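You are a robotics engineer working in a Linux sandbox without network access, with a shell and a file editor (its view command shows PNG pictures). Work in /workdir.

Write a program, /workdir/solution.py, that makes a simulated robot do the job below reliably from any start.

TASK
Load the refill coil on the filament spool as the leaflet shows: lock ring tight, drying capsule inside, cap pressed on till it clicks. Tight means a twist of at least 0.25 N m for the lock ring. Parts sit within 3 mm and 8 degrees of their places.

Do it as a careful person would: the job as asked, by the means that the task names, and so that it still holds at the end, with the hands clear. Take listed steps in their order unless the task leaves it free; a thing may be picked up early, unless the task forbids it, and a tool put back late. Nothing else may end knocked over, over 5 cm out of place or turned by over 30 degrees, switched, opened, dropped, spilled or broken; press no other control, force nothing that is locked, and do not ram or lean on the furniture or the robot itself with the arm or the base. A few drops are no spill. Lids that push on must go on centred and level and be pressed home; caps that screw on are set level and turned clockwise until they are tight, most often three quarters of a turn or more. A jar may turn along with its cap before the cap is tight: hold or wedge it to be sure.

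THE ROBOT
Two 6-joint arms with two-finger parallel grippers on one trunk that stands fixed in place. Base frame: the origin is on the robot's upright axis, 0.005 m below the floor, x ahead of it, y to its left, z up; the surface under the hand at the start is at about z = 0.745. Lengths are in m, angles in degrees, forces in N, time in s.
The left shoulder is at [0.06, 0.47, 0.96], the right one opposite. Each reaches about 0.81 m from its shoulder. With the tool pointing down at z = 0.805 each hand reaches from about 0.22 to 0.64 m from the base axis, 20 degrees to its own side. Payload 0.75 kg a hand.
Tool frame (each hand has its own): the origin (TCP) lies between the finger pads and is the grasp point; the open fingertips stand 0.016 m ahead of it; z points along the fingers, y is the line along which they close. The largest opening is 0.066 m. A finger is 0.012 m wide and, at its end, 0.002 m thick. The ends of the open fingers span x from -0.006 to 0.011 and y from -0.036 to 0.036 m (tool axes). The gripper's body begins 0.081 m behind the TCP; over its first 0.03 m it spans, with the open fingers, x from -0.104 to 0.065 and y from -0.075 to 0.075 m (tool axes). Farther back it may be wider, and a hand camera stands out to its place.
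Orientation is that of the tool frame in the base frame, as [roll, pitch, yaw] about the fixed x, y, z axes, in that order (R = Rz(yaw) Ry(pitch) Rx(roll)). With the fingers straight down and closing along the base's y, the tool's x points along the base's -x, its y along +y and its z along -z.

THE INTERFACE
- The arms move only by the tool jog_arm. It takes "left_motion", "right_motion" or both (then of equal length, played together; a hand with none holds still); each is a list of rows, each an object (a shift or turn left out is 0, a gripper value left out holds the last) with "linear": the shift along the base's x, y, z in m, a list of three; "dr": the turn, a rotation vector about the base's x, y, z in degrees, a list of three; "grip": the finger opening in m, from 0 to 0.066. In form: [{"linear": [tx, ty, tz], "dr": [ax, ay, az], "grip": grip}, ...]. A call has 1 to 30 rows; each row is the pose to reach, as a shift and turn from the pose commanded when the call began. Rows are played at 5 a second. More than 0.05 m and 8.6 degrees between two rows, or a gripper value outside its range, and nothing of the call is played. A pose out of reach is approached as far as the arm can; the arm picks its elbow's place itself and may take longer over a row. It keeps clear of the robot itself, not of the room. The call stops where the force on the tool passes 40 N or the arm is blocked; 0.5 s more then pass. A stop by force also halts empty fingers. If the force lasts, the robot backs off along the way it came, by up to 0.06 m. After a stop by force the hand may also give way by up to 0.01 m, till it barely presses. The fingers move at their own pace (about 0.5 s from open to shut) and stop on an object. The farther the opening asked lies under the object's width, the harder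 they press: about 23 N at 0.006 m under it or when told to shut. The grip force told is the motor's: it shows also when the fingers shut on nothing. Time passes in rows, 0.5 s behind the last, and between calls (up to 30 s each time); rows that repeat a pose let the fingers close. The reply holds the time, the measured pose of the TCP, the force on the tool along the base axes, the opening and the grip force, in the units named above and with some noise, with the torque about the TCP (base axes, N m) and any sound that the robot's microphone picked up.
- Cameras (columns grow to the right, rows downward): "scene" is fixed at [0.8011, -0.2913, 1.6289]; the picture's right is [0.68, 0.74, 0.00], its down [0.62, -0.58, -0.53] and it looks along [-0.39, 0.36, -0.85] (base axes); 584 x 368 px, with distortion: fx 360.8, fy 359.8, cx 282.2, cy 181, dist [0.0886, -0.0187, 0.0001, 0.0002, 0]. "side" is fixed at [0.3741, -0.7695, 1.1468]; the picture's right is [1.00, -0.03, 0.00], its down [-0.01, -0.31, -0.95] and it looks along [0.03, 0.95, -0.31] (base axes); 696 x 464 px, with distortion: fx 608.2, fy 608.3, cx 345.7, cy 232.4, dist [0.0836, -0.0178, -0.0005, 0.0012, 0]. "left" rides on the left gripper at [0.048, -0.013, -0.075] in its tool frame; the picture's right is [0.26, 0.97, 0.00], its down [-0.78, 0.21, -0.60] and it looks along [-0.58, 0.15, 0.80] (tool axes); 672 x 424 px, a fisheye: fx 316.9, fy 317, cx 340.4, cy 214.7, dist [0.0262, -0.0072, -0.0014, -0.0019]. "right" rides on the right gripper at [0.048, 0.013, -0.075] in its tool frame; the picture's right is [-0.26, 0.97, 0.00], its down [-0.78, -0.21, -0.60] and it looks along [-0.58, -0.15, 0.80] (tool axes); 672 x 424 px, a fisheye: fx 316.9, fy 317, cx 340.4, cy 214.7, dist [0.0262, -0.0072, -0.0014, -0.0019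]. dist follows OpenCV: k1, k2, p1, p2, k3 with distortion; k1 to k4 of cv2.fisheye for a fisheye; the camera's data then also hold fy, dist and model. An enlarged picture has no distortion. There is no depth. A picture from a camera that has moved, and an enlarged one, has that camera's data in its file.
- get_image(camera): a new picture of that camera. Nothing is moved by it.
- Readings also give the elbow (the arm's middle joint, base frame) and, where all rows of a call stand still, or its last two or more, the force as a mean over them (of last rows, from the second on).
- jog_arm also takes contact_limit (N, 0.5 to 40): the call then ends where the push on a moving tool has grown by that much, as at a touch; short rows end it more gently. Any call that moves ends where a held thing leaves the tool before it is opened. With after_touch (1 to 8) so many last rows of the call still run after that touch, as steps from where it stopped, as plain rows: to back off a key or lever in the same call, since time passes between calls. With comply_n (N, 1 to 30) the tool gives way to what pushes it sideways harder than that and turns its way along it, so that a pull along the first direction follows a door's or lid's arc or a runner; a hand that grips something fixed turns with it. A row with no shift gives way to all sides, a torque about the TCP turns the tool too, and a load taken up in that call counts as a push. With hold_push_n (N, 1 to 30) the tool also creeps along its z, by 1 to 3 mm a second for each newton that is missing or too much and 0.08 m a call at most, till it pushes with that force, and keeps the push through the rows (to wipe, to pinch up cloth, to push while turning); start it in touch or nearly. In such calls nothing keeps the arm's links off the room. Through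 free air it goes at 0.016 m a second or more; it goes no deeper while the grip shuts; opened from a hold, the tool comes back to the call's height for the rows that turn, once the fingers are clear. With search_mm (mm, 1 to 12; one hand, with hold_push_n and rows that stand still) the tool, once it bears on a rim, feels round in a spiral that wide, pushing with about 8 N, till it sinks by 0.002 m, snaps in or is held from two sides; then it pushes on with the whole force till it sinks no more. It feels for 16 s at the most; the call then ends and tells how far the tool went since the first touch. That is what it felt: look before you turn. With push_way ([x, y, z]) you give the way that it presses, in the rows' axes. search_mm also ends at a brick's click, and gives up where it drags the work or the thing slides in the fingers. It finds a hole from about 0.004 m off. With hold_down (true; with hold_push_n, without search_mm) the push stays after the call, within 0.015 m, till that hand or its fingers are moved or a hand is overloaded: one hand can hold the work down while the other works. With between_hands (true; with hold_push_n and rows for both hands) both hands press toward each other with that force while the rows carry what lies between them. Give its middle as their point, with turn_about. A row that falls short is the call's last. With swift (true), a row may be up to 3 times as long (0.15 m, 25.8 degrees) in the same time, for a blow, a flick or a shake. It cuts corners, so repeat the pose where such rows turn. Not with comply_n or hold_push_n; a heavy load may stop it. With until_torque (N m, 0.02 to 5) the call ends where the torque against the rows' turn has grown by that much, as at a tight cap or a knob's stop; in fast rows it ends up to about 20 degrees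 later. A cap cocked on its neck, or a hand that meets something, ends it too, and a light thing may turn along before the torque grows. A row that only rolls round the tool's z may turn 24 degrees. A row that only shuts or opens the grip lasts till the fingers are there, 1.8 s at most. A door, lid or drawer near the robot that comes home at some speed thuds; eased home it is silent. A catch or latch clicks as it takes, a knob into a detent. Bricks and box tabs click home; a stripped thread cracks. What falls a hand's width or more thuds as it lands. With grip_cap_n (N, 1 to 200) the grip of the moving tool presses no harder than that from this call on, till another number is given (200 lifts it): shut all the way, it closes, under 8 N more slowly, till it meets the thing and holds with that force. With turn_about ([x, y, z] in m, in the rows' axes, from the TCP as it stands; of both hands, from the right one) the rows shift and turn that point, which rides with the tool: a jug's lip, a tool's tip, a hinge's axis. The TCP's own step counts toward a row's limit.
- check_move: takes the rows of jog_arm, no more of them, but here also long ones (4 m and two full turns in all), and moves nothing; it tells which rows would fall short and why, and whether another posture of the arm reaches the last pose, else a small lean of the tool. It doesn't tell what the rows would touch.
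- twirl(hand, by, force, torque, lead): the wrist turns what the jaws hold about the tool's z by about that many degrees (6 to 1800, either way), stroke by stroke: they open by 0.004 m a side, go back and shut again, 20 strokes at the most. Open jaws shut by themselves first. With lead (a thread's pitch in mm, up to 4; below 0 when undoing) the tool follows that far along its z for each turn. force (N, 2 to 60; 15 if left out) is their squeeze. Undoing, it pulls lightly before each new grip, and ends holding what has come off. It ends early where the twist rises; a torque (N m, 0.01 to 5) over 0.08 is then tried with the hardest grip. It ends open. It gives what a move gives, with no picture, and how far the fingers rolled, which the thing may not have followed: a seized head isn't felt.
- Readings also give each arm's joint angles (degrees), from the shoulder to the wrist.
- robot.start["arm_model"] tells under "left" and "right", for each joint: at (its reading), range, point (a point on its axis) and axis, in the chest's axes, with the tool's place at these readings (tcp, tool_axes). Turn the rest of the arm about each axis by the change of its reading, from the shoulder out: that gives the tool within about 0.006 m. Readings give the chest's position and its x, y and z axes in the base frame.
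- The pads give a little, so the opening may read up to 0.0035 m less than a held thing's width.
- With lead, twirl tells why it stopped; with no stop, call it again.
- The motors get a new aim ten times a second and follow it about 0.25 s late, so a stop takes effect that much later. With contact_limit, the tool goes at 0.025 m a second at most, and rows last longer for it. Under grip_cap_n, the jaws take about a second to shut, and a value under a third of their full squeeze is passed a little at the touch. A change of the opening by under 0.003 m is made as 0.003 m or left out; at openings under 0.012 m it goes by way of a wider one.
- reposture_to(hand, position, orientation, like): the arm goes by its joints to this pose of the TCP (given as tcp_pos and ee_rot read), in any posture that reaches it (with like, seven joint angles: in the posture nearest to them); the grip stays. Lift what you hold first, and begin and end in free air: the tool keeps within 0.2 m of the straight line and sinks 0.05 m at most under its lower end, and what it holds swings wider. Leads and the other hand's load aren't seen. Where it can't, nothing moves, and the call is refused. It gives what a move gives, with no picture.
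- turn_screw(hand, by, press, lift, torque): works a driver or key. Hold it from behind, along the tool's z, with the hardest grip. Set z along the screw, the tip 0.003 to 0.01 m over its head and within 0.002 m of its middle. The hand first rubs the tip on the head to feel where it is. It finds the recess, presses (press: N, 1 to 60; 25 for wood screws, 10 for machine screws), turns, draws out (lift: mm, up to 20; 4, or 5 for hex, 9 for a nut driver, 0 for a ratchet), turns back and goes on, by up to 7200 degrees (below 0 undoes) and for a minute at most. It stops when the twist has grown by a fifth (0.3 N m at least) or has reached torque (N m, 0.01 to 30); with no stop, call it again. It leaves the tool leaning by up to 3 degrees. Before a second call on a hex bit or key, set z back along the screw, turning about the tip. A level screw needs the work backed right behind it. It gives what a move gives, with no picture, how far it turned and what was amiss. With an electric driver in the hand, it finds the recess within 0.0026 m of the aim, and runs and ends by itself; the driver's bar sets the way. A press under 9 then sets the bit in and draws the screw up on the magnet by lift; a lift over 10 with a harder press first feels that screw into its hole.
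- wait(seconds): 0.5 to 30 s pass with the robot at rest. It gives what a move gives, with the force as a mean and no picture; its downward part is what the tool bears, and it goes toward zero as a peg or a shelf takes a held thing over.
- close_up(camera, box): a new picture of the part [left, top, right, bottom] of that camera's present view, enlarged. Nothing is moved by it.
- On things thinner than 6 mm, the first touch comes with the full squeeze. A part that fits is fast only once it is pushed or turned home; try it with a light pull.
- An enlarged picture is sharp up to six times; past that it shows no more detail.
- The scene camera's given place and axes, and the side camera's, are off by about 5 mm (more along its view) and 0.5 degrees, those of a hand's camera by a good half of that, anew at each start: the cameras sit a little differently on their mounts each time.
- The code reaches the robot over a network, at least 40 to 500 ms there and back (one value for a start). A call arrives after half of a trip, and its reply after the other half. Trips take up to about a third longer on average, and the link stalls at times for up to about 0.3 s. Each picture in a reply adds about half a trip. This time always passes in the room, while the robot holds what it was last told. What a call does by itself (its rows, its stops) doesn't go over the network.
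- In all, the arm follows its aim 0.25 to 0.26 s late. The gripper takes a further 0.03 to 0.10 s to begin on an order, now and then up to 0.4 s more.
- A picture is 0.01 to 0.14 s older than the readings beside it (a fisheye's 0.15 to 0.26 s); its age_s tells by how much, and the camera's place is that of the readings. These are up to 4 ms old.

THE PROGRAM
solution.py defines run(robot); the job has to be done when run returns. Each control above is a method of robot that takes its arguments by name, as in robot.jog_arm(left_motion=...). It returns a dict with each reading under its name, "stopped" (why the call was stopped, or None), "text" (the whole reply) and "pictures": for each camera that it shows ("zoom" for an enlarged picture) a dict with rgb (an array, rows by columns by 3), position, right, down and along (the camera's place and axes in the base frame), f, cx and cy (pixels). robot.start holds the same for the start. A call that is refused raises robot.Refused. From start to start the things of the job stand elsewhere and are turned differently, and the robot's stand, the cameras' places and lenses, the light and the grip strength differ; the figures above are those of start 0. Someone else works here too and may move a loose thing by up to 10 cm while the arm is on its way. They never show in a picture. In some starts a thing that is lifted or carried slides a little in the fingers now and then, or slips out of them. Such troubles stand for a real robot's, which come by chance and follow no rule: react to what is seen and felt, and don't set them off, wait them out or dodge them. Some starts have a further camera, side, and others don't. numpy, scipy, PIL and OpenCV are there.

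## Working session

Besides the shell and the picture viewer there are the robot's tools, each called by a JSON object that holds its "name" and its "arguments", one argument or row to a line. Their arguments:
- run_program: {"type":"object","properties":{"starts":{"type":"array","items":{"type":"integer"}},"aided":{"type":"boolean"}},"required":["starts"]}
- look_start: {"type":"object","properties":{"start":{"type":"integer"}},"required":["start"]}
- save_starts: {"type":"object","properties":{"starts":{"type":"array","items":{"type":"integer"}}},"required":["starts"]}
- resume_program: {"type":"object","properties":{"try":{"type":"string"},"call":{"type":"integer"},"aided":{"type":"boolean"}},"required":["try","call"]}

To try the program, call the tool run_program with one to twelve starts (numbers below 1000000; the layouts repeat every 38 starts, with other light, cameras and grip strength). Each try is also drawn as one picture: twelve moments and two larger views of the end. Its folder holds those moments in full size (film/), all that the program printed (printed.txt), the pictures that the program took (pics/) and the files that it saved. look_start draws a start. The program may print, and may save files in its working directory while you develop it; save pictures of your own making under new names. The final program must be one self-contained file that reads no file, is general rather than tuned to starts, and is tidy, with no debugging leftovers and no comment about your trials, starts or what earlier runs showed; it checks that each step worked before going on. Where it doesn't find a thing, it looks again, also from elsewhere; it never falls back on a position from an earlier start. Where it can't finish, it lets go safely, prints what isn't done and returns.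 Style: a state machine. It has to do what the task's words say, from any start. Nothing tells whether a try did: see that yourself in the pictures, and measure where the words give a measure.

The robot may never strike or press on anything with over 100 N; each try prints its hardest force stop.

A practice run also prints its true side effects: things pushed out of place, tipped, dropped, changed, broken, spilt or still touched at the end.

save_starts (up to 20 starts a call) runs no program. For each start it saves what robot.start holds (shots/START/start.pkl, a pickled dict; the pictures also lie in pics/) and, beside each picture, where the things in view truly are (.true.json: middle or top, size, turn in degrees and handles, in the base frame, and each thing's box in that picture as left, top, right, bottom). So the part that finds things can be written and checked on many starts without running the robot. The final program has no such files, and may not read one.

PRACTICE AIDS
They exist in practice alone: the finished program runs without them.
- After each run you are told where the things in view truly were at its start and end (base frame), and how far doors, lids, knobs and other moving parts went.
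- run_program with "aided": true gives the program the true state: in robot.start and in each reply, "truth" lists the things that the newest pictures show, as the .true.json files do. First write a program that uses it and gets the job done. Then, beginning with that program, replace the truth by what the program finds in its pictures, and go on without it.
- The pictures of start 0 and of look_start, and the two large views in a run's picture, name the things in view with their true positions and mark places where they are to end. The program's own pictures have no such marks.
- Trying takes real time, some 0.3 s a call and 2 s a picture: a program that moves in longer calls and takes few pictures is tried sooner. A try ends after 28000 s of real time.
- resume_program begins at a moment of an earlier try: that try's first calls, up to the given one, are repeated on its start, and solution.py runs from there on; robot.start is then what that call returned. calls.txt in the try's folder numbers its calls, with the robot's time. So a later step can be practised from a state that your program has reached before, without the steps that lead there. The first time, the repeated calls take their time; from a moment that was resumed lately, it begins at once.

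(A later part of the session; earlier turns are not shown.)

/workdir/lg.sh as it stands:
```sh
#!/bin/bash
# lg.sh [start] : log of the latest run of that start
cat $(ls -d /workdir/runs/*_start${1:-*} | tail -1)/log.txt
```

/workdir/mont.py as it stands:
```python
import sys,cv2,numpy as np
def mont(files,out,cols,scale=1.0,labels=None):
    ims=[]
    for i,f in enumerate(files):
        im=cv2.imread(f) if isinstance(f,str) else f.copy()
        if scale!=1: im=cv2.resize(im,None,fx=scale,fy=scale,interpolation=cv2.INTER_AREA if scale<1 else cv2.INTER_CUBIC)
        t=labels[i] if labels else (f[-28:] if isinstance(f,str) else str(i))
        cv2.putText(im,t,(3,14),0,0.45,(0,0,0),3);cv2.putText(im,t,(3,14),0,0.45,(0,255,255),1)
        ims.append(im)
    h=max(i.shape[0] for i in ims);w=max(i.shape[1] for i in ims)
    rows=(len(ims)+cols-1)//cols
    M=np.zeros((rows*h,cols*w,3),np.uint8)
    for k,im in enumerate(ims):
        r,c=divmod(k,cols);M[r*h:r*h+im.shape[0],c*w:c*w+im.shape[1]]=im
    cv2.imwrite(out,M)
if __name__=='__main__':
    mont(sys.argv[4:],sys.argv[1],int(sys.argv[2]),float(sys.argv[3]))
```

```bash
cd /workdir && cat src/e_plan.py src/f_bench.py
```

```text
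# ---------------------------------------------------------------------------------------------
# The parts, and how to take hold of them
# ---------------------------------------------------------------------------------------------

PINCH = np.array([4.5, 0, 11]) * MM     # the point of the tool that a part is gripped at
FINGERTIP = np.array([7, 0, 17]) * MM
WALL_LEAN = 18 * DEG                    # keeps the finger in the coil's core off the stem
SPINS = np.arange(0, 360, 10) * DEG


@dataclass(eq=False)
class Part:
    """A part that goes on the spool. Heights on the spool are those of the part's foot."""
    name: str
    shape: Turned
    colour: int
    patch: float            # height at which its colour shows
    width: float            # between the fingers
    grip_height: float
    entry: float            # height on the spool at which it meets its close fit
    slides_to: float        # it goes at least this far down without force
    seat: float
    weight: float = 0
    grip_offset: float = 0  # from its axis, if it is gripped by its wall
    reversible: bool = False
    fastening: str = None
    pose: Pose = None

    def grasp(self, tilt, side=1):
        """The tool's pose in the part's frame, its fingers leaning by tilt from the axis."""
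        R = spin(X, -side * WALL_LEAN * bool(self.grip_offset)) @ spin(Y, np.pi - tilt)
        return Pose(side * self.grip_offset * Y + self.grip_height * UP - R @ PINCH, R)

    @property
    def opening(self):
        return min(self.width + (10 if self.grip_offset else 22) * MM, WIDE_OPEN)

    @property
    def small(self):
        return 2 * self.shape.radius < WIDE_OPEN


def parts_in_order():
    def part(name, shape, colour, *sizes, **traits):
        return Part(name, shape, colour, *np.multiply(sizes, MM), **traits)

    return [
        part("refill coil", COIL, GREEN, 32, 38, 29, 16, 7, 4.2, weight=3, grip_offset=51.5 * MM,
             reversible=True),
        part("spool flange", FLANGE, DARK, 11, 50, 21.5, 77, 39.5, 36.3, weight=0.6),
        part("lock ring", RING, BLUE, 10, 53, 9.5, 77, 72, 60.7, reversible=True,
             fastening="thread"),
        part("drying capsule", CAPSULE, ORANGE, 12, 18, 61, 84, 45, 30),
        part("stem cap", CAP, YELLOW, 16, 36, 15, 100, 81, 76.4, fastening="click")]


def spun(pose, grasp, angles=SPINS):
    """The tool poses for a grasp of a part, all round the part's axis."""
    return pose @ Pose(np.zeros(np.shape(angles) + (3,)), spin(UP, angles)) @ grasp


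# Points on the gripper's rail, its camera, the block on its back and the wrist, in the tool frame.
GRIPPER_BODY = MM * np.vstack([
    grid((-28, 0, 28), range(-75, 76, 15), (-74, -111)),
    grid((55,), (-24, -12, 0, 12, 24), (-69,)),
    grid((65,), (-24, -12, 0, 12, 24), (-83,)),
    grid((-70, -125), (-25, 25), (-90, -150)),
    grid((-45, 40), (-40, 0, 40), (-150, -200))])


def hand_points(opening):
    shares = np.linspace(0, 1, 4)[:, None, None]
    fingers = [(piece[:4] * shares + piece[4:] * (1 - shares)).reshape(-1, 3)
               for piece in Fingers(opening).pieces()]
    return np.vstack([GRIPPER_BODY, *fingers])


@dataclass
class Obstacle:
    """A cylinder to keep clear of."""
    pose: Pose
    radius: float
    height: float

    def distance(self, points):
        local = self.pose.local(points)
        aside = norm(local[..., :2]) - self.radius
        beyond = np.abs(local[..., 2] - self.height / 2) - self.height / 2
        return np.hypot(np.maximum(aside, 0), np.maximum(beyond, 0))


@dataclass
class Transfer:
    """How an arm takes a part, and where it sets it down if that is not on the spool."""
    cost: float
    arm: Arm
    grasp: Pose
    pick: Pose
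    stopover: Pose


class Planner:
    """Chooses the hand, the grasp and the places to look from."""
    STAND = np.array([0.17, 0.865])     # front and top of the robot's own table, with a margin
    REGRASP_COST = 1.5

    def __init__(self, bench):
        self.bench = bench
        self.shunned = []               # tool poses at which a grasp has failed

    @staticmethod
    def strain(arm, tools):
        """The cost of each of these tool poses for the arm's joints."""
        q = arm.chain.joints(tools)
        room = arm.chain.room(q)
        cost = ramp(room, 15 * DEG, 0) ** 2 + 0.08 * (q[..., 3] ** 2 + q[..., 5] ** 2)
        return np.where(room > 0, cost, np.inf)

    def crowding(self, tools, part):
        """The cost of each of these tool poses for coming near to anything but the part."""
        points = tools.apply(hand_points(part.opening))
        floor = min(self.bench.level, part.pose.apply(part.shape.hull())[:, 2].min())
        gaps = [points[:, :len(GRIPPER_BODY), 2] - self.bench.level,
                norm(np.maximum(points[..., ::2] - self.STAND, 0))]
        gaps += [obstacle.distance(points) for obstacle in self.bench.obstacles(part)]
        gap = np.hstack(gaps).min(1)
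        cost = ramp(gap, 25 * MM, 0) ** 2 + 3 * ramp(gap, 8 * MM, 0)
        cost += np.maximum(floor - points[..., 2].min(1), 0) / (3 * MM)
        for tool in self.shunned:
            cost += np.exp(-(norm(tools.apply(0.1 * np.eye(3)) - tool.apply(0.1 * np.eye(3))).max(1)
                             / 0.04) ** 2)
        return np.where(gap > 1 * MM, cost, np.inf)

    def best_spins(self, arm, part, pose, grasps, sweep=0):
        """For each grasp of a part at this pose: the best tool pose round its axis, and its cost.

        The hand is to have room for turning by sweep to either side.
        """
        tools = Pose.batch([spun(squared(pose), grasp) for grasp in grasps])
        lift = UP * (self.bench.carry_level + part.grip_height - pose.at(part.grip_height)[2])
        strain = self.strain(arm, tools).reshape(len(grasps), -1)
        strain = ndimage.maximum_filter1d(strain, 1 + 2 * round(sweep / SPINS[1]), mode="wrap")
        cost = strain.ravel() + self.strain(arm, tools.shifted(lift))
        open_to = np.isfinite(cost)
        if open_to.any():
            cost[open_to] += self.crowding(tools[open_to], part)
        best = cost.reshape(strain.shape).argmin(1) + len(SPINS) * np.arange(len(grasps))
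        return cost[best], tools[best]

    def stopovers(self, part):
        """Poses on free parts of the board where a part can be set down and gripped anew."""
        bench = self.bench
        places = bench.home + grid((-0.12, -0.06, 0), np.arange(-0.21, 0.22, 0.06), [0])
        room = np.min([obstacle.distance(places + UP * 2 * MM)
                       for obstacle in bench.obstacles(part) + bench.uneven], axis=0)
        places = places[room > max(part.shape.radius, part.shape.pivot[2]) + 15 * MM]
        stances = [(90 * DEG, heading) for heading in SPINS[::4]] if part.small else []
        if part.shape.height < 2 * part.shape.radius:
            stances.append((0, 0))
        return [resting(part.shape, place, *stance) for place in places for stance in stances]

    def first_leg(self, part, stopovers):
        """The first move on the cheapest way to the spool, which may lead over the stopovers."""
        tilts, sides = grid(np.arange(15, 166 if part.small else 66, 5) * DEG,
                            (1, -1) if part.grip_offset else (1,)).T
        grasps = [part.grasp(tilt, side) for tilt, side in zip(tilts, sides)]
        stations = [(part.pose, 0), *[(pose, 0) for pose in stopovers],
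                    (self.bench.on_spool(part.seat), 30 * DEG * (part.fastening == "thread"))]
        found = [[self.best_spins(arm, part, pose, grasps, sweep) for arm in self.bench.arms]
                 for pose, sweep in stations]
        costs = np.array([[cost for cost, _ in station] for station in found])
        legs = costs[:, None] + costs + np.minimum(2 * (tilts - 25 * DEG) ** 2, 1.5)
        rest = np.r_[np.full(len(stations) - 1, np.inf), 0]
        for _ in range(2):
            rest[1:-1] = self.REGRASP_COST + (legs.min((2, 3)) + rest).min(1)[1:-1]
        total = legs[0] + rest[:, None, None]
        station, hand, choice = np.unravel_index(total.argmin(), total.shape)
        return Transfer(total.min(), self.bench.arms[hand], grasps[choice],
                        found[0][hand][1][choice], stations[station][0] if rest[station] else None)

    def transfer(self, part):
        move = self.first_leg(part, [])
        if move.cost > self.REGRASP_COST + 0.7 and not self.bench.on_stem(part):
            move = self.first_leg(part, self.stopovers(part))
        if not np.isfinite(move.cost):
            raise Setback(f"neither hand can get at the {part.name}")
        return move

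    def sweep(self, arm, tool, way):
        """How far a hand can go round the stem that way (1: anticlockwise) from this tool pose."""
        angles = way * np.arange(0, 121, 2) * DEG
        tools = tool.turned(spin(UP, angles), self.bench.spool.p)
        ahead = unit((self.bench.spool.p - arm.chain.shoulder) * FLAT)
        heading = unit(tools.axis * FLAT)
        within = way * np.cross(ahead, heading)[:, 2] < np.sin(50 * DEG)
        within &= arm.chain.room(arm.chain.joints(tools)) > 2 * DEG * ramp(way * angles, 0, 0.2)
        return angles[max(np.cumprod(within[3:]).sum() + 2, 0)]

    def poke(self, arm, place):
        """The steepest easy tool pose that has the fingertips on a place."""
        away = place - arm.chain.shoulder
        tilts = np.arange(10, 61, 5) * DEG
        R = spin(UP, np.arctan2(away[1], away[0])) @ spin(Y, np.pi - tilts)
        tools = Pose(place - R @ FINGERTIP, R)
        return tools[(self.strain(arm, tools) + tilts ** 2).argmin()]

    def viewpoint(self, arm, target, back, up, tilt, yaw=0):
        """A tool pose for looking at a place on the board, as near to the given one as may be."""
        away = target - arm.chain.shoulder
        tilts, yaws, backs = grid(np.arange(0, 51, 5) * DEG, np.arange(-70, 71, 10) * DEG,
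                                  back + np.arange(0, 0.31, 0.02)).T
        heading = spin(UP, np.arctan2(away[1], away[0]) + yaws)
        tools = Pose(target + UP * up - backs[:, None] * heading[..., 0],
                     heading @ spin(Y, np.pi - tilts))
        cost = (self.strain(arm, tools) + 3 * (tilts - tilt) ** 2 + 3 * (yaws - yaw) ** 2
                + 8 * (backs - back))
        return tools[cost.argmin()] if np.isfinite(cost.min()) else None


# ---------------------------------------------------------------------------------------------
# What is known of the bench
# ---------------------------------------------------------------------------------------------

class Bench:
    """The spool, the parts and the arms, and the looks that keep their poses up to date."""

    def __init__(self, robot):
        self.arms = [Arm(robot, "left"), Arm(robot, "right")]
        self.lookouts = [Lookout(camera) for camera in (SceneCamera(robot), *self.arms)]
        self.parts = parts_in_order()
        self.mounted = []
        self.level = 0.75       # of the board: as the task gives it, until it has been measured
        self.spool = None
        self.home = None        # where the spool stood when it was measured first
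        self.uneven = []        # places that are no good for setting things down
        self.sightings = []

    @property
    def loose(self):
        return [part for part in self.parts if part not in self.mounted]

    @property
    def stack(self):
        """The shape of the spool with all that is on it."""
        return SPOOL.with_parts([(part.shape, part.seat) for part in self.mounted])

    @property
    def deck(self):
        """The uppermost wide thing of the spool: its shape, colour and height."""
        for part in reversed(self.mounted):
            if not part.small:
                return part.shape, part.colour, part.seat + part.patch
        return WHEEL, DARK, 4 * MM

    @property
    def top(self):
        return max([SPOOL.height] + [part.seat + part.shape.height for part in self.mounted])

    @property
    def carry_level(self):
        return self.level + self.top + 20 * MM

    def on_spool(self, height):
        return self.spool.shifted(UP * height)

    def on_stem(self, part):
        return norm((part.pose.apply(part.shape.pivot) - self.spool.p) * FLAT) < (
            22 * MM if part.grip_offset else 10 * MM) and part.pose.axis[2] > 0.8

    def obstacles(self, taken):
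        found = [Obstacle(part.pose, part.shape.radius, part.shape.height) for part in self.loose
                 if part is not taken and part.pose is not None]
        return found + [Obstacle(self.spool, SPOOL.radius, self.deck[2] - 10 * MM),
                        Obstacle(self.spool, 0, STEM.height - 20 * MM)]

    def blockers(self, part):
        """What may hide some of a part."""
        return [(self.stack, self.spool)] + [(other.shape, other.pose) for other in self.loose
                                             if other is not part and other.pose is not None]

    # Searching

    def search_spool(self, camera):
        """Looks for the spool anywhere in a camera's view."""
        shape, colour, height = self.deck
        for place in likely_places([camera.look()], shape, colour, self.level + height)[:5]:
            found = self.see_stack(camera, Pose(place + UP * self.level), 12 * MM)
            if found is not None:
                return found
        return None

    def stances(self, part, place):
        """The poses that a part may be in if its colour shows at this place."""
        shape = part.shape
        apart = norm((place - self.spool.p) * FLAT)
        levels = [0] if apart > SPOOL.radius + 20 * MM else [0, self.deck[2]]
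        leans = [(0, 0)] if part.reversible else [(0, 0), (np.pi, 0)]
        if part.small:
            leans += [(90 * DEG, heading) for heading in SPINS[::3]]
        poses = [resting(shape, place + UP * (self.level + level), *lean)
                 for level in levels for lean in leans if apart > shape.radius]
        if apart < SPOOL.radius:
            poses += [self.on_spool(h) for h in np.arange(part.seat, self.top + 5 * MM, 10 * MM)]
        return poses

    def search(self, part, cameras, views):
        """Looks for a part anywhere in these views, which the cameras have just taken."""
        for place in likely_places(views, part.shape, part.colour, self.level + part.patch)[:4]:
            around = Pose(place + UP * self.level)
            close = [camera.look(around.apply(part.shape.hull(35 * MM)))
                     for camera, view in zip(cameras, views) if view.shows(view.project(around.p))]
            trials = [[fit(part.shape, [view], pose, np.array([10, 10, 5]) * MM, 10 * DEG,
                           self.blockers(part)) for view in close]
                      for pose in self.stances(part, place)]
            fits = max(trials, key=lambda fits: sum(found.merit for found in fits))
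            for view, found in zip(close, fits):  # DEV
                dev_fit("search " + part.name, [view], found)  # DEV
            fits = [found for found in fits if found.good(0.5, 25)]
            if fits:
                return min(fits, key=lambda found: found.error / found.support ** 2).pose
        return None

    # Measuring

    def see_stack(self, camera, guess, spread, blockers=()):
        """The spool's pose as a camera finds it near the guess, if it does."""
        view = camera.look(guess.apply(self.stack.hull(2 * np.max(spread))))
        found = fit(self.stack, [view], guess, spread, 3 * np.max(spread), blockers)
        dev_fit("stack", [view], found, guess)  # DEV
        if found.good(0.5) and not self.mounted:
            stem = fit(STEM, [view], found.pose, 0.5 * MM, 0.3 * DEG, blockers)
            dev_log("  stem support", stem.support, stem.count)  # DEV
            if not stem.good(0.35, 15):
                return None
        return found.pose if found.good(0.5) else None

    def see_stem(self, arm, blockers=()):
        """Measures the spool's place by its stem from close by. Returns whether that worked."""
        view = arm.look(self.on_spool(0.03).apply(STEM.hull(12 * MM) * (1, 1, 0.7)))
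        blockers = [*blockers, *[(part.shape, self.on_spool(part.seat)) for part in self.mounted]]
        found = fit(STEM, [view], self.spool, 2 * MM, 0.1 * DEG, blockers)
        dev_fit("stem", [view], found, self.spool)  # DEV
        if found.good(0.5, 60):
            self.spool = Pose(found.pose.at(STEM.height) - UP * STEM.height)
        return found.good(0.5, 60)

    def watch_spool(self, busy, blockers):
        """Checks from afar that the spool is still in its place, and finds it again if not."""
        lookouts = [lookout for lookout in self.lookouts[::-1] if lookout.camera is not busy]
        spread = np.array([5, 5, 0.03]) * MM
        for widely in (False, True):
            for lookout in lookouts:
                guess = self.search_spool(lookout) if widely else self.spool
                found = guess and self.see_stack(lookout, Pose(guess.p * FLAT + UP * self.level),
                                                 spread, blockers)
                if found:
                    if norm((found.p - self.spool.p) * FLAT) > 2.5 * MM:
                        self.spool = Pose(found.p)
                    return
        raise Setback("the spool is not to be seen")

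    def see(self, arm, part, guess, spread, lean):
        """Measures a part with a hand's camera."""
        view = arm.look(guess.apply(part.shape.hull(3 * spread)))
        found = fit(part.shape, [view], guess, spread, lean, self.blockers(part))
        dev_fit(part.name, [view], found, guess)  # DEV
        if not found.good():
            raise Setback(f"the {part.name} is not where it was")
        part.pose = found.pose

    # Calibrating the arms

    def find_fingers(self, arm, views):
        """Measures how the camera sits on the hand, from views given in the tool frame."""
        found = fit(Fingers(arm.opening), views, Pose(), 2.5 * MM, 0.3 * DEG)
        dev_fit("fingers", views, found)  # DEV
        if found.good():
            arm.mount = Pose(Fingers.pivot - found.pose.apply(Fingers.pivot))
        return found.good()

    def sight_spool(self, arm, view, spread):
        """Measures the bare spool with a hand's camera, to learn from it about the arm."""
        rough = fit(SPOOL, [view], self.spool, spread, 6 * spread)
        dev_fit("spool", [view], rough)  # DEV
        pose = rough.pose if rough.good(0.55) else self.search_spool(arm)
        if pose is None:
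            raise Setback("the spool is not where it was")
        views = [arm.look(pose.apply(shape.hull(5 * MM))) for shape in (SPOOL, STEM)]
        found = fit(SPOOL, views, pose, 1.5 * MM, 0.7 * DEG)
        dev_fit("spool", views, found)  # DEV
        if found.good(0.5):
            self.sightings.append((arm, arm.read, (arm.tool @ arm.mount).inverse() @ found.pose))

    def calibrate(self):
        """Finds the joints' offsets and the spool's place that agree best with all sightings."""
        doubt = np.r_[[8 * MM] * 3, np.tile(np.array([2, 1, 1, 4, 2, 3, 0.3, 0.3, 0.3]) * DEG, 2)]
        tips = [arm.mount.apply(Fingers.pivot) for arm in self.arms]

        def misses(x):
            self.spool = Pose(self.home + x[:3] * doubt[:3])
            for arm, tip, values in zip(self.arms, tips, (x * doubt)[3:].reshape(2, 9)):
                R = turn(values[6:])
                arm.offsets, arm.mount = values[:6], Pose(tip - R @ Fingers.pivot, R)
            found = [x]
            for arm, read, seen in self.sightings:
                pose = arm.chain.tool(read + arm.offsets) @ arm.mount @ seen
                found += [(pose.at(0.06) - self.spool.at(0.06)) / (0.5 * MM),
                          pose.axis[:2] / (0.2 * DEG)]
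            return np.concatenate(found)

        left = misses(least_squares(misses, np.zeros(len(doubt)), loss="soft_l1", f_scale=2).x)
        dev_log("calib", self.spool.p / MM, [a.offsets / DEG for a in self.arms], left[21:].std(), abs(left).max())  # DEV
        self.level = self.spool.p[2]
        if np.abs(left).max() > 6:
            raise Setback("the spool has moved while it was measured")
```

```bash
cd /workdir && cat src/g_job.py
```

```text
# ---------------------------------------------------------------------------------------------
# The job
# ---------------------------------------------------------------------------------------------

BITING_TWIST, LEAST_TWIST, AIMED_TWIST = 0.12, 0.3, 0.45    # N m more than the loose ring takes
LIGHT_PRESS, PRESS_PER_TWIST = 7, 22                    # N on the ring, and more for each N m
SIDESTEPS = np.array([0, 1.2, -1.2, 2.5, -2.5]) * MM    # tried in turn where a part is stuck
MOST_SETBACKS = 8       # for each part

# Places to measure the spool from: back, up, tilt, yaw.
SPOOL_VIEWS = [(0.15, 0.2, 10 * DEG, 0), (0.06, 0.14, 30 * DEG, -40 * DEG),
               (0.06, 0.14, 30 * DEG, 40 * DEG), (0, 0.125, 25 * DEG, 0), (0, 0.115, 45 * DEG, 0)]


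class Job:
    """The state machine. Each state is a method that returns the next state, or raises Setback."""

    def __init__(self, robot):
        self.robot = robot
        self.bench = Bench(robot)
        self.planner = Planner(self.bench)
        self.part = None        # the part in work
        self.move = None        # how it is being moved
        self.arm = self.bench.arms[0]
        self.held = None        # its pose in the tool frame, while it is gripped
        self.place = None       # the tool's pose for setting it down
        self.setbacks = 0
        self.twists = []        # that were read while the ring ran freely
        self.biting = False

    def run(self):
        state = self.survey
        while state is not None:
            dev_log("##", state.__name__)  # DEV
            try:
                state = state()
            except (Setback, self.robot.Refused) as setback:
                print(f"{state.__name__}: {setback}")
                dev_log("#### SETBACK", setback)  # DEV
                self.setbacks += 1
                state = self.recover if self.setbacks <= MOST_SETBACKS else self.give_up

    # Getting ready

    def survey(self):
        """Finds the spool."""
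        bench = self.bench
        self.park()
        for camera in self.vantages():
            found = bench.search_spool(camera)
            if found is not None:
                bench.spool, bench.home = Pose(found.p), found.p
                return self.calibrate
        raise Setback("the spool is not to be seen")

    def calibrate(self):
        """Measures the spool from several sides, which tells how far each joint's reading is off."""
        bench = self.bench
        bench.sightings.clear()
        for arm in bench.arms:
            self.take_arm(arm)
            finger_views = []
            for number, way in enumerate(SPOOL_VIEWS):
                arm.travel(self.planner.viewpoint(arm, bench.spool.p, *way))
                view = arm.look()
                bench.sight_spool(arm, view, (8 if number else 15) * MM)
                view.pose = (arm.tool @ arm.mount).inverse() @ view.pose
                view.clear[:] = 1
                finger_views.append(view)
                if number == 2:
                    bench.find_fingers(arm, finger_views)
                bench.calibrate()
        self.park()
        for lookout in bench.lookouts:
            found = bench.see_stack(lookout, bench.spool, 12 * MM)
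            if found is not None:
                lookout.shift += bench.spool.p - found.p
        return self.next_part

    def next_part(self):
        if not self.bench.loose:
            return self.finish
        self.part = self.bench.loose[0]
        self.setbacks = 0
        self.planner.shunned.clear()
        return self.locate if self.part.pose is None else self.plan

    def locate(self):
        """Finds the part in work, and any other part whose place is not known."""
        bench, part = self.bench, self.part
        self.park()
        bench.watch_spool(None, [])
        part.pose = None
        views = [lookout.look() for lookout in bench.lookouts]
        for other in bench.loose:
            if other.pose is None:
                other.pose = bench.search(other, bench.lookouts, views)
        if part.pose is None:
            finds = (bench.search(part, [camera], [camera.look()]) for camera in self.vantages())
            part.pose = next(filter(None, finds), None)
        if part.pose is None:
            raise Setback(f"the {part.name} is not to be seen")
        return self.plan

    # Picking up

    def plan(self):
        self.move = self.planner.transfer(self.part)
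        dev_move(self)  # DEV
        self.take_arm(self.move.arm)
        return self.approach

    def approach(self):
        """Brings the hand near the part and measures it; plans anew if it lies otherwise."""
        arm, part, pick = self.arm, self.part, self.move.pick
        planned = part.pose
        arm.grip = part.opening
        arm.travel(pick.shifted(UP * (self.safe_height - pick.p[2]) - 0.1 * pick.axis * FLAT))
        self.bench.see(arm, part, planned, 8 * MM, 8 * DEG)
        if norm(part.pose.p - planned.p) > 12 * MM or part.pose.axis @ planned.axis < 0.995:
            return self.plan
        return self.grip

    def grip(self):
        arm, part = self.arm, self.part
        for height, speed in ((35 * MM, 0.1), (5 * MM, 0.05)):
            arm.glide(self.grasp_pose().shifted(UP * height), speed)
            self.bench.see(arm, part, part.pose, 2 * MM, 2 * DEG)
        arm.glide(self.grasp_pose(), 0.02, free=False)
        self.planner.shunned.append(arm.tool)
        self.close_on_part()
        if self.bench.on_stem(part):
            self.place = arm.tool
            return self.insert
        return self.lift

    def lift(self):
        self.arm.rise_to(self.bench.carry_level + self.part.grip_height + 10 * MM)
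        self.measure_held()
        return self.carry

    def carry(self):
        """Takes the part over its place, and makes sure of where that is."""
        arm, part, bench = self.arm, self.part, self.bench
        target = self.target
        cost, tools = self.planner.best_spins(arm, part, target, [self.held.inverse()])
        if not np.isfinite(cost[0]):
            raise Setback(f"the {part.name} cannot be set down as it is held")
        self.place = tools[0]
        rise = bench.carry_level + part.grip_height - target.at(part.grip_height)[2]
        arm.travel(self.tool_for(rise))
        self.measure_held()
        if self.move.stopover is not None:
            return self.set_down
        load = [(part.shape, part.pose)]
        if not (part.small and bench.see_stem(arm, load)):
            bench.watch_spool(arm, load)
        return self.insert if norm(self.target.p - target.p) < 5 * MM else self.carry

    # Putting on

    def set_down(self):
        self.hold_at(20 * MM)
        self.lower(self.feel_weight(20 * MM))
        self.let_go()
        return self.locate

    def insert(self):
        """Lowers the part along the stem, and rocks it loose wherever it binds."""
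        part, bench = self.part, self.bench
        deep_enough = part.slides_to - part.seat
        if self.height < bench.top - part.seat:
            weight = 0.6 - part.weight
        else:
            weight = self.feel_weight(bench.top - part.seat + 18 * MM)
            self.hold_at(part.entry - part.seat + 4 * MM)
        centre, stuck = bench.spool, 0
        aside = np.cross(UP, unit((centre.p - self.arm.chain.shoulder) * FLAT))
        while True:
            before = self.height
            self.lower(weight)
            if self.height < deep_enough:
                self.measure_held()
            if self.height < deep_enough:
                return self.screw if part.fastening == "thread" else self.release
            if self.height > before - 2 * MM:
                if stuck == len(SIDESTEPS):
                    bench.spool = centre
                    raise Setback(f"the {part.name} does not go on")
                bench.spool, stuck = centre.shifted(aside * SIDESTEPS[stuck]), stuck + 1
                before = self.height
                self.hold_at(before + 3 * MM)
                self.measure_held()
            self.rock(min(before, self.height) - 4 * MM, 1 + 0.15 * stuck)

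    def screw(self):
        """Turns the ring clockwise as far as the arm can go, or until it is tight.

        The harder the ring turns, the harder the hand presses the spool to the board with it.
        """
        arm = self.arm
        start = self.tool_for(self.height, like=arm.tool)
        sweep = -self.planner.sweep(arm, start, -1)
        arm.load = LIGHT_PRESS
        arm.glide(start, free=False)
        angle, firm_steps = 0, 0
        while angle < sweep - DEG:
            step = min(sweep - angle, (2.5 if self.biting else 8) * DEG)
            self.twists.append(self.twist(start, angle, step))
            angle += step
            twist = self.twists[-1] - np.median(self.twists)
            firm_steps = firm_steps + 1 if twist > LEAST_TWIST else 0
            if twist > AIMED_TWIST or firm_steps > 4:
                print(f"The lock ring took a twist of {twist:.2f} N m.")
                return self.release
            self.biting |= twist > BITING_TWIST
            arm.load = LIGHT_PRESS + PRESS_PER_TWIST * max(twist, 0) * self.biting
        if len(self.twists) > 400:
            raise Setback("the lock ring does not get tight")
        return self.regrip

    def regrip(self):
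        """Lets the ring go, swings the hand back and takes the ring again."""
        arm, part, bench = self.arm, self.part, self.bench
        self.open_hand()
        self.measure_on_spool()
        start = self.grasp_pose(like=arm.tool).shifted(UP * 4 * MM)
        back = self.planner.sweep(arm, start, 1)
        turns = spin(UP, back * eased(4 + int(abs(back) / (4 * DEG))))
        arm.follow(arm.chain.joints(start.turned(turns, bench.spool.p)))
        self.measure_on_spool()
        arm.glide(self.grasp_pose(like=arm.tool), 0.02, free=False)
        self.close_on_part()
        self.biting &= self.height < 2.5 * MM
        return self.screw

    def release(self):
        self.let_go()
        return self.press if self.part.fastening == "click" else self.inspect

    def press(self):
        """Presses on the cap with the shut fingers, harder and harder until it clicks."""
        arm, part = self.arm, self.part
        self.measure_on_spool()
        touch = self.planner.poke(arm, part.pose.at(part.shape.height))
        arm.set_grip(0)
        arm.glide(touch.shifted(UP * 8 * MM))
        arm.load_point = FINGERTIP
        for arm.load in range(0, 43, 6):
            arm.glide(touch, 0.02, free=False)
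            dev_log("   pressed", arm.load, arm.force, (arm.tool.p - touch.p) / MM)  # DEV
            if arm.clicks and arm.load > 10 or arm.force[2] > 30:
                break
        arm.load = 0
        arm.rise_to(self.safe_height)
        arm.set_grip(WIDE_OPEN)
        if not arm.clicks:
            raise Setback("the cap has not clicked")
        return self.inspect

    def inspect(self):
        """Checks that the part sits where it belongs."""
        part, bench = self.part, self.bench
        self.measure_on_spool()
        off = part.pose.p - bench.on_spool(part.seat).p
        dev_log("   OFF", part.name, off / MM, angle_between(part.pose.axis, UP) / DEG)  # DEV
        if norm(off) > 2.7 * MM or angle_between(part.pose.axis, UP) > 4 * DEG:
            raise Setback(f"the {part.name} is not seated")
        bench.mounted.append(part)
        return self.next_part

    # Ending

    def recover(self):
        arm = self.arm
        if self.part is None:
            return self.survey
        if self.held is not None and arm.opening > self.part.width / 2:
            arm.load = -self.part.weight
            return self.lift
        self.let_go()
        return self.locate

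    def finish(self):
        self.park()
        print("The spool is loaded.")

    def give_up(self):
        self.let_go()
        self.park()
        print("Not done:", ", ".join(part.name for part in self.bench.loose))

    # What the states share

    @property
    def safe_height(self):
        """At this height of the tool an empty hand is clear of everything on the board."""
        return self.bench.carry_level + 35 * MM

    @property
    def target(self):
        stopover = self.move.stopover
        return self.bench.on_spool(self.part.seat) if stopover is None else stopover

    @property
    def height(self):
        """How high the held part is over its target."""
        return self.arm.tool.apply(self.held.p)[2] - self.target.p[2]

    def park(self):
        for arm in self.bench.arms:
            arm.park()

    def take_arm(self, arm):
        for other in self.bench.arms:
            if other is not arm:
                other.park()
        self.arm = arm

    def vantages(self):
        """Gives camera after camera: those at rest first, then the hands' from other places."""
        yield from self.bench.lookouts
        for arm in self.bench.arms:
            self.take_arm(arm)
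            for x, share in ((0.5, 0), (0.3, 0), (0.35, 0.7), (0.6, 0.7)):
                place = np.array([x, share * arm.chain.shoulder[1], self.bench.level])
                arm.travel(self.planner.viewpoint(arm, place, 0.12, 0.2, 5 * DEG))
                yield arm

    def grasp_pose(self, like=None):
        """The planned grasp on the part as it lies now, turned round it as like a pose as may be."""
        like = self.move.pick if like is None else like
        tools = spun(self.part.pose, self.move.grasp, np.arange(360) * DEG)
        return tools[np.einsum("nij,ij->n", tools.R, like.R).argmax()]

    def tool_for(self, height, like=None):
        """The tool pose that holds the part square and that high over its target."""
        planned = (self.place if like is None else like) @ self.held
        R = swing(planned.axis, self.target.axis) @ planned.R
        return Pose(self.target.p + UP * height, R) @ self.held.inverse()

    def close_on_part(self):
        arm, part = self.arm, self.part
        held = arm.tool.inverse() @ part.pose
        arm.set_grip(0)
        dev_log("   width", arm.opening / MM, "off", (held.inverse().p - spun(Pose(), self.move.grasp, np.arange(360) * DEG).p[np.einsum("nij,ij->n", spun(Pose(), self.move.grasp, np.arange(360) * DEG).R, held.inverse().R).argmax()]) / MM)  # DEV
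        if abs(arm.opening + MM - part.width) > 5 * MM:
            raise Setback(f"the fingers have not got the {part.name}")
        self.held, arm.clicks = held, 0
        arm.load, arm.load_point = -part.weight, held.p

    def measure_held(self):
        arm, part = self.arm, self.part
        self.bench.see(arm, part, arm.tool @ self.held, 3 * MM, 4 * DEG)
        self.held = arm.tool.inverse() @ part.pose

    def measure_on_spool(self):
        """Measures the spool and the part that is on its stem."""
        arm, part, bench = self.arm, self.part, self.bench
        bench.see(arm, part, part.pose, 3 * MM, 2 * DEG)
        if not bench.see_stem(arm, [(part.shape, part.pose)]):
            bench.spool = bench.spool.shifted((part.pose.p - bench.spool.p) * FLAT)

    def hold_at(self, height, free=False):
        """Moves the held part to that height over its target."""
        self.arm.glide(self.tool_for(height), 0.03, free, point=self.held.p)
        dev_log("   h %.0f" % (height / MM), "miss", (self.arm.tool.apply(self.held.p) - self.target.p - UP * height) / MM, "F", self.arm.force, "w %.1f" % (self.arm.opening / MM))  # DEV

    def feel_weight(self, height):
        """The upward force that is read while the part sinks through free air from that height."""
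        forces = []
        for step in (1, 2, 3):
            self.hold_at(height - step * 4 * MM, free=True)
            forces.append(self.arm.force[2])
        return np.median(forces)

    def lower(self, weight):
        """Lowers the held part step by step until it bears on something."""
        for height in np.arange(self.height - 5 * MM, -25 * MM, -5 * MM):
            self.hold_at(height)
            if (self.height - height) / (6 * MM) + (self.arm.force[2] - weight) / 8 > 1:
                return

    def rock(self, height, size):
        """Rubs the held part to and fro while it bears lightly on what stops it."""
        arm = self.arm
        middle = self.tool_for(height)
        out = unit((middle.p - arm.chain.shoulder) * FLAT)
        phase = np.linspace(0, np.pi, 25)[1:, None]
        shifts = size * MM * np.sin(phase) ** 0.5 * (
            2.5 * np.sin(6 * phase) * out + 1.5 * np.sin(4 * phase) * np.cross(UP, out))
        path = arm.chain.joints(Pose.batch([middle.shifted(shift) for shift in shifts]))
        arm.follow(arm.sparing(path, middle.apply(self.held.p)), free=False)
        dev_log("   rocked", self.height / MM, arm.force)  # DEV

    def twist(self, start, angle, step):
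        """Turns the held ring clockwise from start by one more step. Returns the torque it takes."""
        arm, axis = self.arm, self.bench.spool.p
        arm.follow(arm.chain.joints(start.turned(spin(UP, -angle - step * eased(4)), axis)), False)
        dev_log("   twist %.0f" % ((angle + step) / DEG), (arm.torque + np.cross(arm.tool.p - axis, arm.force))[2], "F", arm.force, "miss", (arm.tool.apply(self.held.p) - start.apply(self.held.p)) / MM, arm.opening / MM, [DEV['truth'].get(n, {}).get('yaw') for n in ('lock ring', 'spool half', 'spool flange')])  # DEV
        return (arm.torque + np.cross(arm.tool.p - axis, arm.force))[2]

    def open_hand(self):
        """Stops pressing and opens the fingers."""
        arm = self.arm
        arm.load, self.held = 0, None
        arm.glide(arm.tool, free=False)
        arm.set_grip(self.part.opening)

    def let_go(self):
        self.open_hand()
        self.arm.rise_to(self.safe_height)


def run(robot):
    Job(robot).run()
```

```bash
cd /workdir && cat src/z_dev.py src/zz_exp.py; cat fm.py; ls runs | tail -20; ./lg.sh 11 | cut -c1-200 | grep -v "^  fit spool\|fit fingers" | sed -n 1,140p
```

```text
import pickle
np.set_printoptions(precision=2, suppress=True, linewidth=200)
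DEVLOG = []
DEV = {'n': 0, 'truth': {}, 'calls': 0, 'lines': []}
def dev_log(*a): DEV['lines'].append('%3d ' % DEV['calls'] + ' '.join(str(round(x, 3)) if isinstance(x, float) else str(x) for x in a))
def dev_reply(arm, reply):
    DEVLOG.append((arm.side, arm.aim.copy(), arm.read.copy(), arm.offsets.copy(), {k: v for k, v in reply.items() if k != 'pictures'}, DEV['calls']))
    odd = [l for l in reply['text'].split('\n') if not l.startswith(('time', 'left_', 'right_', 'chest', 'left joints', 'right joints')) or 'reach' in l]
    if odd or reply['stopped']: dev_log('   !!', reply['time'], arm.side, reply['stopped'], odd)
def dev_fit(name, views, f, ref=None):
    ims = []
    for view in views:
        im = np.clip(view.rgb[..., ::-1], 0, 255).astype(np.uint8).copy()
        e = cv2.morphologyEx(view.clear, cv2.MORPH_GRADIENT, np.ones((2, 2), np.uint8)); im[e > 0] = (255, 255, 0)
        if hasattr(f, 'debug'):
            probes, found, off, pred = f.debug; a = 0
            for p in probes:
                if p.view is view:
                    for uv, ac, ok, m in zip(p.uv, p.across, found[a:], pred[a:]):
                        cv2.circle(im, tuple(np.round((uv + ac * m) * 8).astype(int)), 12, (0, 255, 0) if ok else (255, 0, 255), -1, cv2.LINE_AA, 3)
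                a += p.count
        ims.append(np.pad(im, ((0, max(v.rgb.shape[0] for v in views) - len(im)), (0, 0), (0, 0))))
    DEV['n'] += 1
    cv2.imwrite('f%03d.jpg' % DEV['n'], np.hstack(ims))
    t = DEV['truth'].get({'stem': 'spool half', 'stack': 'spool half'}.get(name, name.replace('search ', '')))
    dev_log('  f%03d' % DEV['n'], name, 'sup %.2f n %d err %.2f/%.2f' % (f.support, f.count, f.error / MM, f.lean_error / DEG), 'p', (f.pose.p - (0 if ref is None else ref.p)) / MM, 'lean', f.pose.axis[:2] / DEG,
            *(('T', t['centre'], t['tilt'], t['yaw']) if t else ()))
class Spy:
    def __init__(s, robot): s.robot = robot; s.start = robot.start; s.Refused = robot.Refused
    def __getattr__(s, name):
        def call(**kw):
            DEV['calls'] += 1
            r = getattr(s.robot, name)(**kw)
            for t in r.get('truth') or []: DEV['truth'][t['name']] = t
            return r
        return call
def dev_run(body, robot):
    import traceback
    try: body(Spy(robot))
    except Exception: dev_log(traceback.format_exc()); print(traceback.format_exc()[-600:])
    open('log.txt', 'w').write('\n'.join(DEV['lines']) + '\n'); pickle.dump(DEVLOG, open('log.pkl', 'wb'))


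def dev_move(job):
    m = job.move
    dev_log('==', job.part.name, m.arm.side, 'cost', m.cost, 'tilt', angle_between(m.grasp.axis, -UP) / DEG, m.arm.chain.joints(m.pick) / DEG, 'from', job.part.pose.p / MM, job.part.pose.axis, *(() if m.stopover is None else ('STOPOVER', m.stopover.p / MM, m.stopover.axis)))
def run(robot): dev_run(lambda r: Job(r).run(), robot)
import sys,glob
from mont import mont
run=sorted(glob.glob('runs/*_start'+sys.argv[1]))[-1] if '_' not in sys.argv[1] else 'runs/'+sys.argv[1]
mont([run+'/f%03d.jpg'%int(n) for n in sys.argv[4:]],'tmp/m1.png',int(sys.argv[2]),float(sys.argv[3]),['f'+n for n in sys.argv[4:]])
014_start23
015_start23
016_start0
016_start23
017_start1
017_start2
017_start3
017_start4
017_start5
017_start6
018_start10
018_start11
018_start12
018_start13
018_start14
018_start15
018_start16
018_start7
018_start8
018_start9
  0 ## survey
  8   f001 stack sup 0.49 n 379 err 1.18/0.20 p [-3.76 -5.65 11.34] lean [-0.01  0.03] T [0.582, -0.048, 0.791] 0 -85.0
  9   f002 stack sup 0.70 n 558 err 1.22/0.13 p [-1.2  -2.53  3.67] lean [ 0.03 -0.05] T [0.582, -0.048, 0.791] 0 -85.0
  9   stem support 0.891 139
  9 ## calibrate
 11   f003 spool sup 0.83 n 427 err 0.64/0.26 p [580.15 -40.01 742.34] lean [ 0.9  -2.57]
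 13   f004 spool sup 0.85 n 1885 err 0.08/0.02 p [581.36 -40.68 741.13] lean [ 0.43 -2.43]
 13 calib [587.02 -51.59 754.51] [array([ 0.43, -0.6 , -0.23, -1.37, -1.08, -0.23]), array([0., 0., 0., 0., 0., 0.])] 0.1 0.821
 15   f005 spool sup 0.84 n 506 err 0.30/0.15 p [585.37 -52.72 756.55] lean [-0.04 -0.25]
 17   f006 spool sup 0.82 n 1598 err 0.06/0.03 p [585.68 -53.18 756.26] lean [-0.13  0.02]
 17 calib [587.36 -52.06 749.87] [array([ 0.48, -0.34,  0.33, -1.41, -1.88, -0.12]), array([0., 0., 0., 0., 0., 0.])] 0.719 1.246
 19   f007 spool sup 0.81 n 491 err 0.32/0.16 p [592.32 -51.13 750.72] lean [ 0.1  -0.29]
 21   f008 spool sup 0.82 n 1602 err 0.06/0.03 p [592.92 -51.11 750.5 ] lean [-0.13 -0.31]
 21   f009 fingers sup 0.90 n 259 err 0.19/0.24 p [-3.33 -3.08  3.22] lean [-0.01 -0.18]
 21 calib [586.79 -50.72 751.35] [array([ 0.14,  0.03, -0.39, -1.41, -1.66, -0.66]), array([0., 0., 0., 0., 0., 0.])] 0.523 1.038
 23   f010 spool sup 0.81 n 545 err 0.25/0.14 p [586.2  -50.43 750.93] lean [ 0.29 -0.2 ]
 25   f011 spool sup 0.82 n 1625 err 0.05/0.03 p [586.83 -50.84 750.46] lean [ 0.03 -0.04]
 25 calib [586.64 -50.57 751.48] [array([ 0.14, -0.1 , -0.2 , -1.41, -1.74, -0.66]), array([0., 0., 0., 0., 0., 0.])] 0.575 1.431
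 27   f012 spool sup 0.74 n 278 err 0.52/0.12 p [587.18 -50.97 751.  ] lean [ 0.08 -0.14]
 29   f013 spool sup 0.70 n 712 err 0.12/0.03 p [587.23 -50.95 751.04] lean [ 0.03 -0.07]
 29 calib [586.62 -50.54 751.01] [array([ 0.14, -0.15, -0.04, -1.41, -1.85, -0.67]), array([0., 0., 0., 0., 0., 0.])] 0.596 1.692
 33   f014 spool sup 0.82 n 427 err 0.62/0.26 p [587.74 -63.44 746.45] lean [0.49 1.75]
 35   f015 spool sup 0.81 n 1812 err 0.08/0.02 p [589.   -62.24 745.02] lean [0.08 1.22]
 35 calib [586.38 -50.84 750.86] [array([ 0.11, -0.12, -0.06, -1.41, -1.85, -0.67]), array([ 0.37, -0.26, -0.21,  0.94, -0.34, -0.13])] 0.544 1.72
 37   f016 spool sup 0.81 n 521 err 0.28/0.15 p [581.67 -40.88 752.49] lean [-0.27 -1.59]
 39   f017 spool sup 0.82 n 1634 err 0.06/0.02 p [582.6  -40.83 751.95] lean [-0.74 -1.65]
 39 calib [586.21 -50.86 751.25] [array([ 0.1 , -0.19, -0.01, -1.42, -1.85, -0.67]), array([-0.68, -0.21, -0.49,  1.7 ,  0.12, -4.1 ])] 0.557 1.648
 41   f018 spool sup 0.77 n 526 err 0.25/0.14 p [588.38 -50.41 752.49] lean [0.14 0.55]
 43   f019 spool sup 0.79 n 1593 err 0.06/0.03 p [588.43 -49.88 752.22] lean [0.05 0.15]
 43   f020 fingers sup 0.95 n 274 err 0.18/0.23 p [ 0.24 -1.47  0.87] lean [0.08 0.14]
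 43 calib [587.61 -49.27 752.03] [array([ 0.26, -0.29,  0.06, -1.42, -1.84, -0.67]), array([-0.68,  0.23, -1.2 ,  1.57,  0.46, -3.95])] 0.628 1.51
 45   f021 spool sup 0.79 n 321 err 0.41/0.10 p [587.47 -49.27 751.94] lean [0.15 0.09]
 47   f022 spool sup 0.75 n 835 err 0.09/0.02 p [587.83 -49.03 751.79] lean [0.05 0.04]
 47 calib [587.66 -49.26 751.84] [array([ 0.26, -0.26,  0.04, -1.42, -1.84, -0.67]), array([-0.69,  0.2 , -1.11,  1.57,  0.39, -3.96])] 0.607 1.543
 49   f023 spool sup 0.83 n 316 err 0.41/0.09 p [587.87 -49.1  751.41] lean [0.1 0.1]
 51   f024 spool sup 0.77 n 810 err 0.08/0.02 p [588.13 -48.86 751.37] lean [0.04 0.03]
 51 calib [587.53 -49.52 751.3 ] [array([ 0.24, -0.19, -0.01, -1.42, -1.85, -0.67]), array([-0.7 ,  0.1 , -0.84,  1.57,  0.21, -3.97])] 0.616 1.64
 54   f025 stack sup 0.70 n 559 err 1.21/0.13 p [-6.29  4.27  2.56] lean [ 0.02 -0.03] T [0.582, -0.048, 0.791] 0 -85.0
 54   stem support 0.903 139
 55   f026 stack sup 0.80 n 865 err 0.39/0.05 p [-2.37  2.19  0.  ] lean [0.14 0.07] T [0.582, -0.048, 0.791] 0 -85.0
 55   stem support 0.962 251
 56   f027 stack sup 0.79 n 861 err 0.33/0.06 p [-0.56 -2.36  5.06] lean [-0.03 -0.14] T [0.582, -0.048, 0.791] 0 -85.0
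 56   stem support 0.917 242
 56 ## next_part
 56 ## locate
 57   f028 stack sup 0.80 n 945 err 0.07/0.04 p [-0.01 -0.   -0.  ] lean [-0.02 -0.17] T [0.582, -0.048, 0.791] 0 -85.0
 57   stem support 0.887 276
 63   f029 search refill coil sup 0.94 n 462 err 1.33/0.15 p [597.24 154.59 748.41] lean [-0.14 -0.24] T [0.591, 0.153, 0.77] 0 43.0
 63   f030 search refill coil sup 0.89 n 559 err 0.37/0.08 p [598.17 147.76 750.34] lean [0.15 0.14] T [0.591, 0.153, 0.77] 0 43.0
 63   f031 search refill coil sup 0.93 n 580 err 0.62/0.07 p [599.78 154.58 750.69] lean [-0.09 -0.26] T [0.591, 0.153, 0.77] 0 43.0
 66   f032 search spool flange sup 0.77 n 482 err 1.22/0.19 p [ 612.68 -262.17  750.29] lean [0.02 0.02] T [0.607, -0.262, 0.761] 0 80.0
 66   f033 search spool flange sup 0.60 n 501 err 1.35/0.07 p [ 611.8  -263.52  751.35] lean [0.11 0.16] T [0.607, -0.262, 0.761] 0 80.0
 66   f034 search spool flange sup 0.72 n 538 err 0.47/0.09 p [ 610.85 -262.29  749.62] lean [-0.1  -0.21] T [0.607, -0.262, 0.761] 0 80.0
 69   f035 search lock ring sup 0.25 n 51 err 5.41/1.32 p [440.19 -81.94 749.72] lean [-2.65 -9.66] T [0.444, -0.069, 0.756] 0 -85.0
 69   f036 search lock ring sup 0.73 n 168 err 1.51/0.26 p [449.27 -68.83 752.55] lean [0.43 0.22] T [0.444, -0.069, 0.756] 0 -85.0
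 69   f037 search lock ring sup 0.98 n 284 err 0.93/0.20 p [449.76 -69.44 750.94] lean [ 0.06 -0.18] T [0.444, -0.069, 0.756] 0 -85.0
 72   f038 search drying capsule sup 0.75 n 105 err 4.89/1.41 p [445.36  50.11 750.14] lean [-0.24 -1.05] T [0.439, 0.051, 0.783] 0 -85.0
 72   f039 search drying capsule sup 0.71 n 141 err 1.86/0.83 p [446.16  45.25 749.51] lean [0.07 0.31] T [0.439, 0.051, 0.783] 0 -85.0
 72   f040 search drying capsule sup 0.61 n 23 err 7.65/5.84 p [439.15  47.07 749.67] lean [ 0.61 -4.33] T [0.439, 0.051, 0.783] 0 -85.0
 75   f041 search stem cap sup 0.73 n 128 err 5.75/0.55 p [772.85 100.64 758.68] lean [46.55  2.71] T [0.372, -0.236, 0.76] 20 -103.0
 75   f042 search stem cap sup 0.28 n 72 err 3.45/0.48 p [777.49  89.36 766.52] lean [42.42 36.62] T [0.372, -0.236, 0.76] 20 -103.0
 75   f043 search stem cap sup 0.40 n 79 err 4.24/0.68 p [785.18  96.59 768.68] lean [45.57 33.23] T [0.372, -0.236, 0.76] 20 -103.0
 75 ## plan
 75 == refill coil left cost 1.409 tilt 43.235 [-20.1   47.27  80.66 -57.42  21.81  48.86] from [598.17 147.76 750.34] [0. 0. 1.]
 75 ## approach
 77   f044 refill coil sup 0.86 n 463 err 0.16/0.08 p [-2.01  2.67  0.89] lean [0.12 0.02] T [0.591, 0.153, 0.77] 0 43.0
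 77 ## grip
 79   f045 refill coil sup 0.87 n 483 err 0.08/0.06 p [ 0.26 -0.26  0.13] lean [0.12 0.08] T [0.591, 0.153, 0.77] 0 43.0
 81   f046 refill coil sup 0.94 n 383 err 0.13/0.09 p [ 0.23 -0.18 -0.05] lean [0.13 0.07] T [0.591, 0.153, 0.77] 0 43.0
 83    width 40.9 off [-0.32  0.29 -0.33]
 83 ## lift
 85   f047 refill coil sup 0.92 n 305 err 0.13/0.10 p [-2.76 -3.05  3.36] lean [2.53 5.02] T [0.587, 0.153, 0.869] 5 40.0
 85 ## carry
 85 #### SETBACK the refill coil cannot be set down as it is held
 85 ## recover
 85 ## lift
 87   f048 refill coil sup 0.91 n 307 err 0.13/0.10 p [0.31 0.36 0.3 ] lean [2.65 4.46] T [0.586, 0.154, 0.869] 5 40.0
 87 ## carry
 87 #### SETBACK the refill coil cannot be set down as it is held
 87 ## recover
 87 ## lift
 89   f049 refill coil sup 0.91 n 302 err 0.12/0.10 p [-0.74 -0.61  0.1 ] lean [2.81 4.27] T [0.585, 0.155, 0.87] 5 40.0
 89 ## carry
 89 #### SETBACK the refill coil cannot be set down as it is held
 89 ## recover
 89 ## lift
 91   f050 refill coil sup 0.92 n 307 err 0.13/0.10 p [0.37 0.4  0.01] lean [3.1  3.64] T [0.583, 0.156, 0.868] 5 39.0
 91 ## carry
 91 #### SETBACK the refill coil cannot be set down as it is held
 91 ## recover
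 91 ## lift
 93   f051 refill coil sup 0.92 n 307 err 0.13/0.10 p [ 0.1  -0.3  -0.04] lean [3.17 3.07] T [0.581, 0.157, 0.867] 4 39.0
 93 ## carry
 93 #### SETBACK the refill coil cannot be set down as it is held
 93 ## recover
 93 ## lift
 95   f052 refill coil sup 0.92 n 308 err 0.13/0.10 p [ 0.17 -0.03  0.01] lean [3.55 2.58] T [0.58, 0.159, 0.866] 4 39.0
 95 ## carry
 95 #### SETBACK the refill coil cannot be set down as it is held
 95 ## recover
 95 ## lift
 97   f053 refill coil sup 0.91 n 303 err 0.13/0.10 p [-0.27  0.06 -0.12] lean [3.51 2.04] T [0.578, 0.16, 0.867] 4 38.0
 97 ## carry
 97 #### SETBACK the refill coil cannot be set down as it is held
 97 ## recover
 97 ## lift
 99   f054 refill coil sup 0.89 n 298 err 0.13/0.10 p [-0.02  0.16 -0.15] lean [3.77 1.53] T [0.576, 0.161, 0.866] 4 38.0
 99 ## carry
 99 #### SETBACK the refill coil cannot be set down as it is held
 99 ## recover
 99 ## lift
101   f055 refill coil sup 0.92 n 308 err 0.13/0.10 p [ 0.24 -0.27 -0.02] lean [3.81 1.01] T [0.575, 0.162, 0.866] 4 38.0
101 ## carry
101 #### SETBACK the refill coil cannot be set down as it is held
101 ## give_up
```

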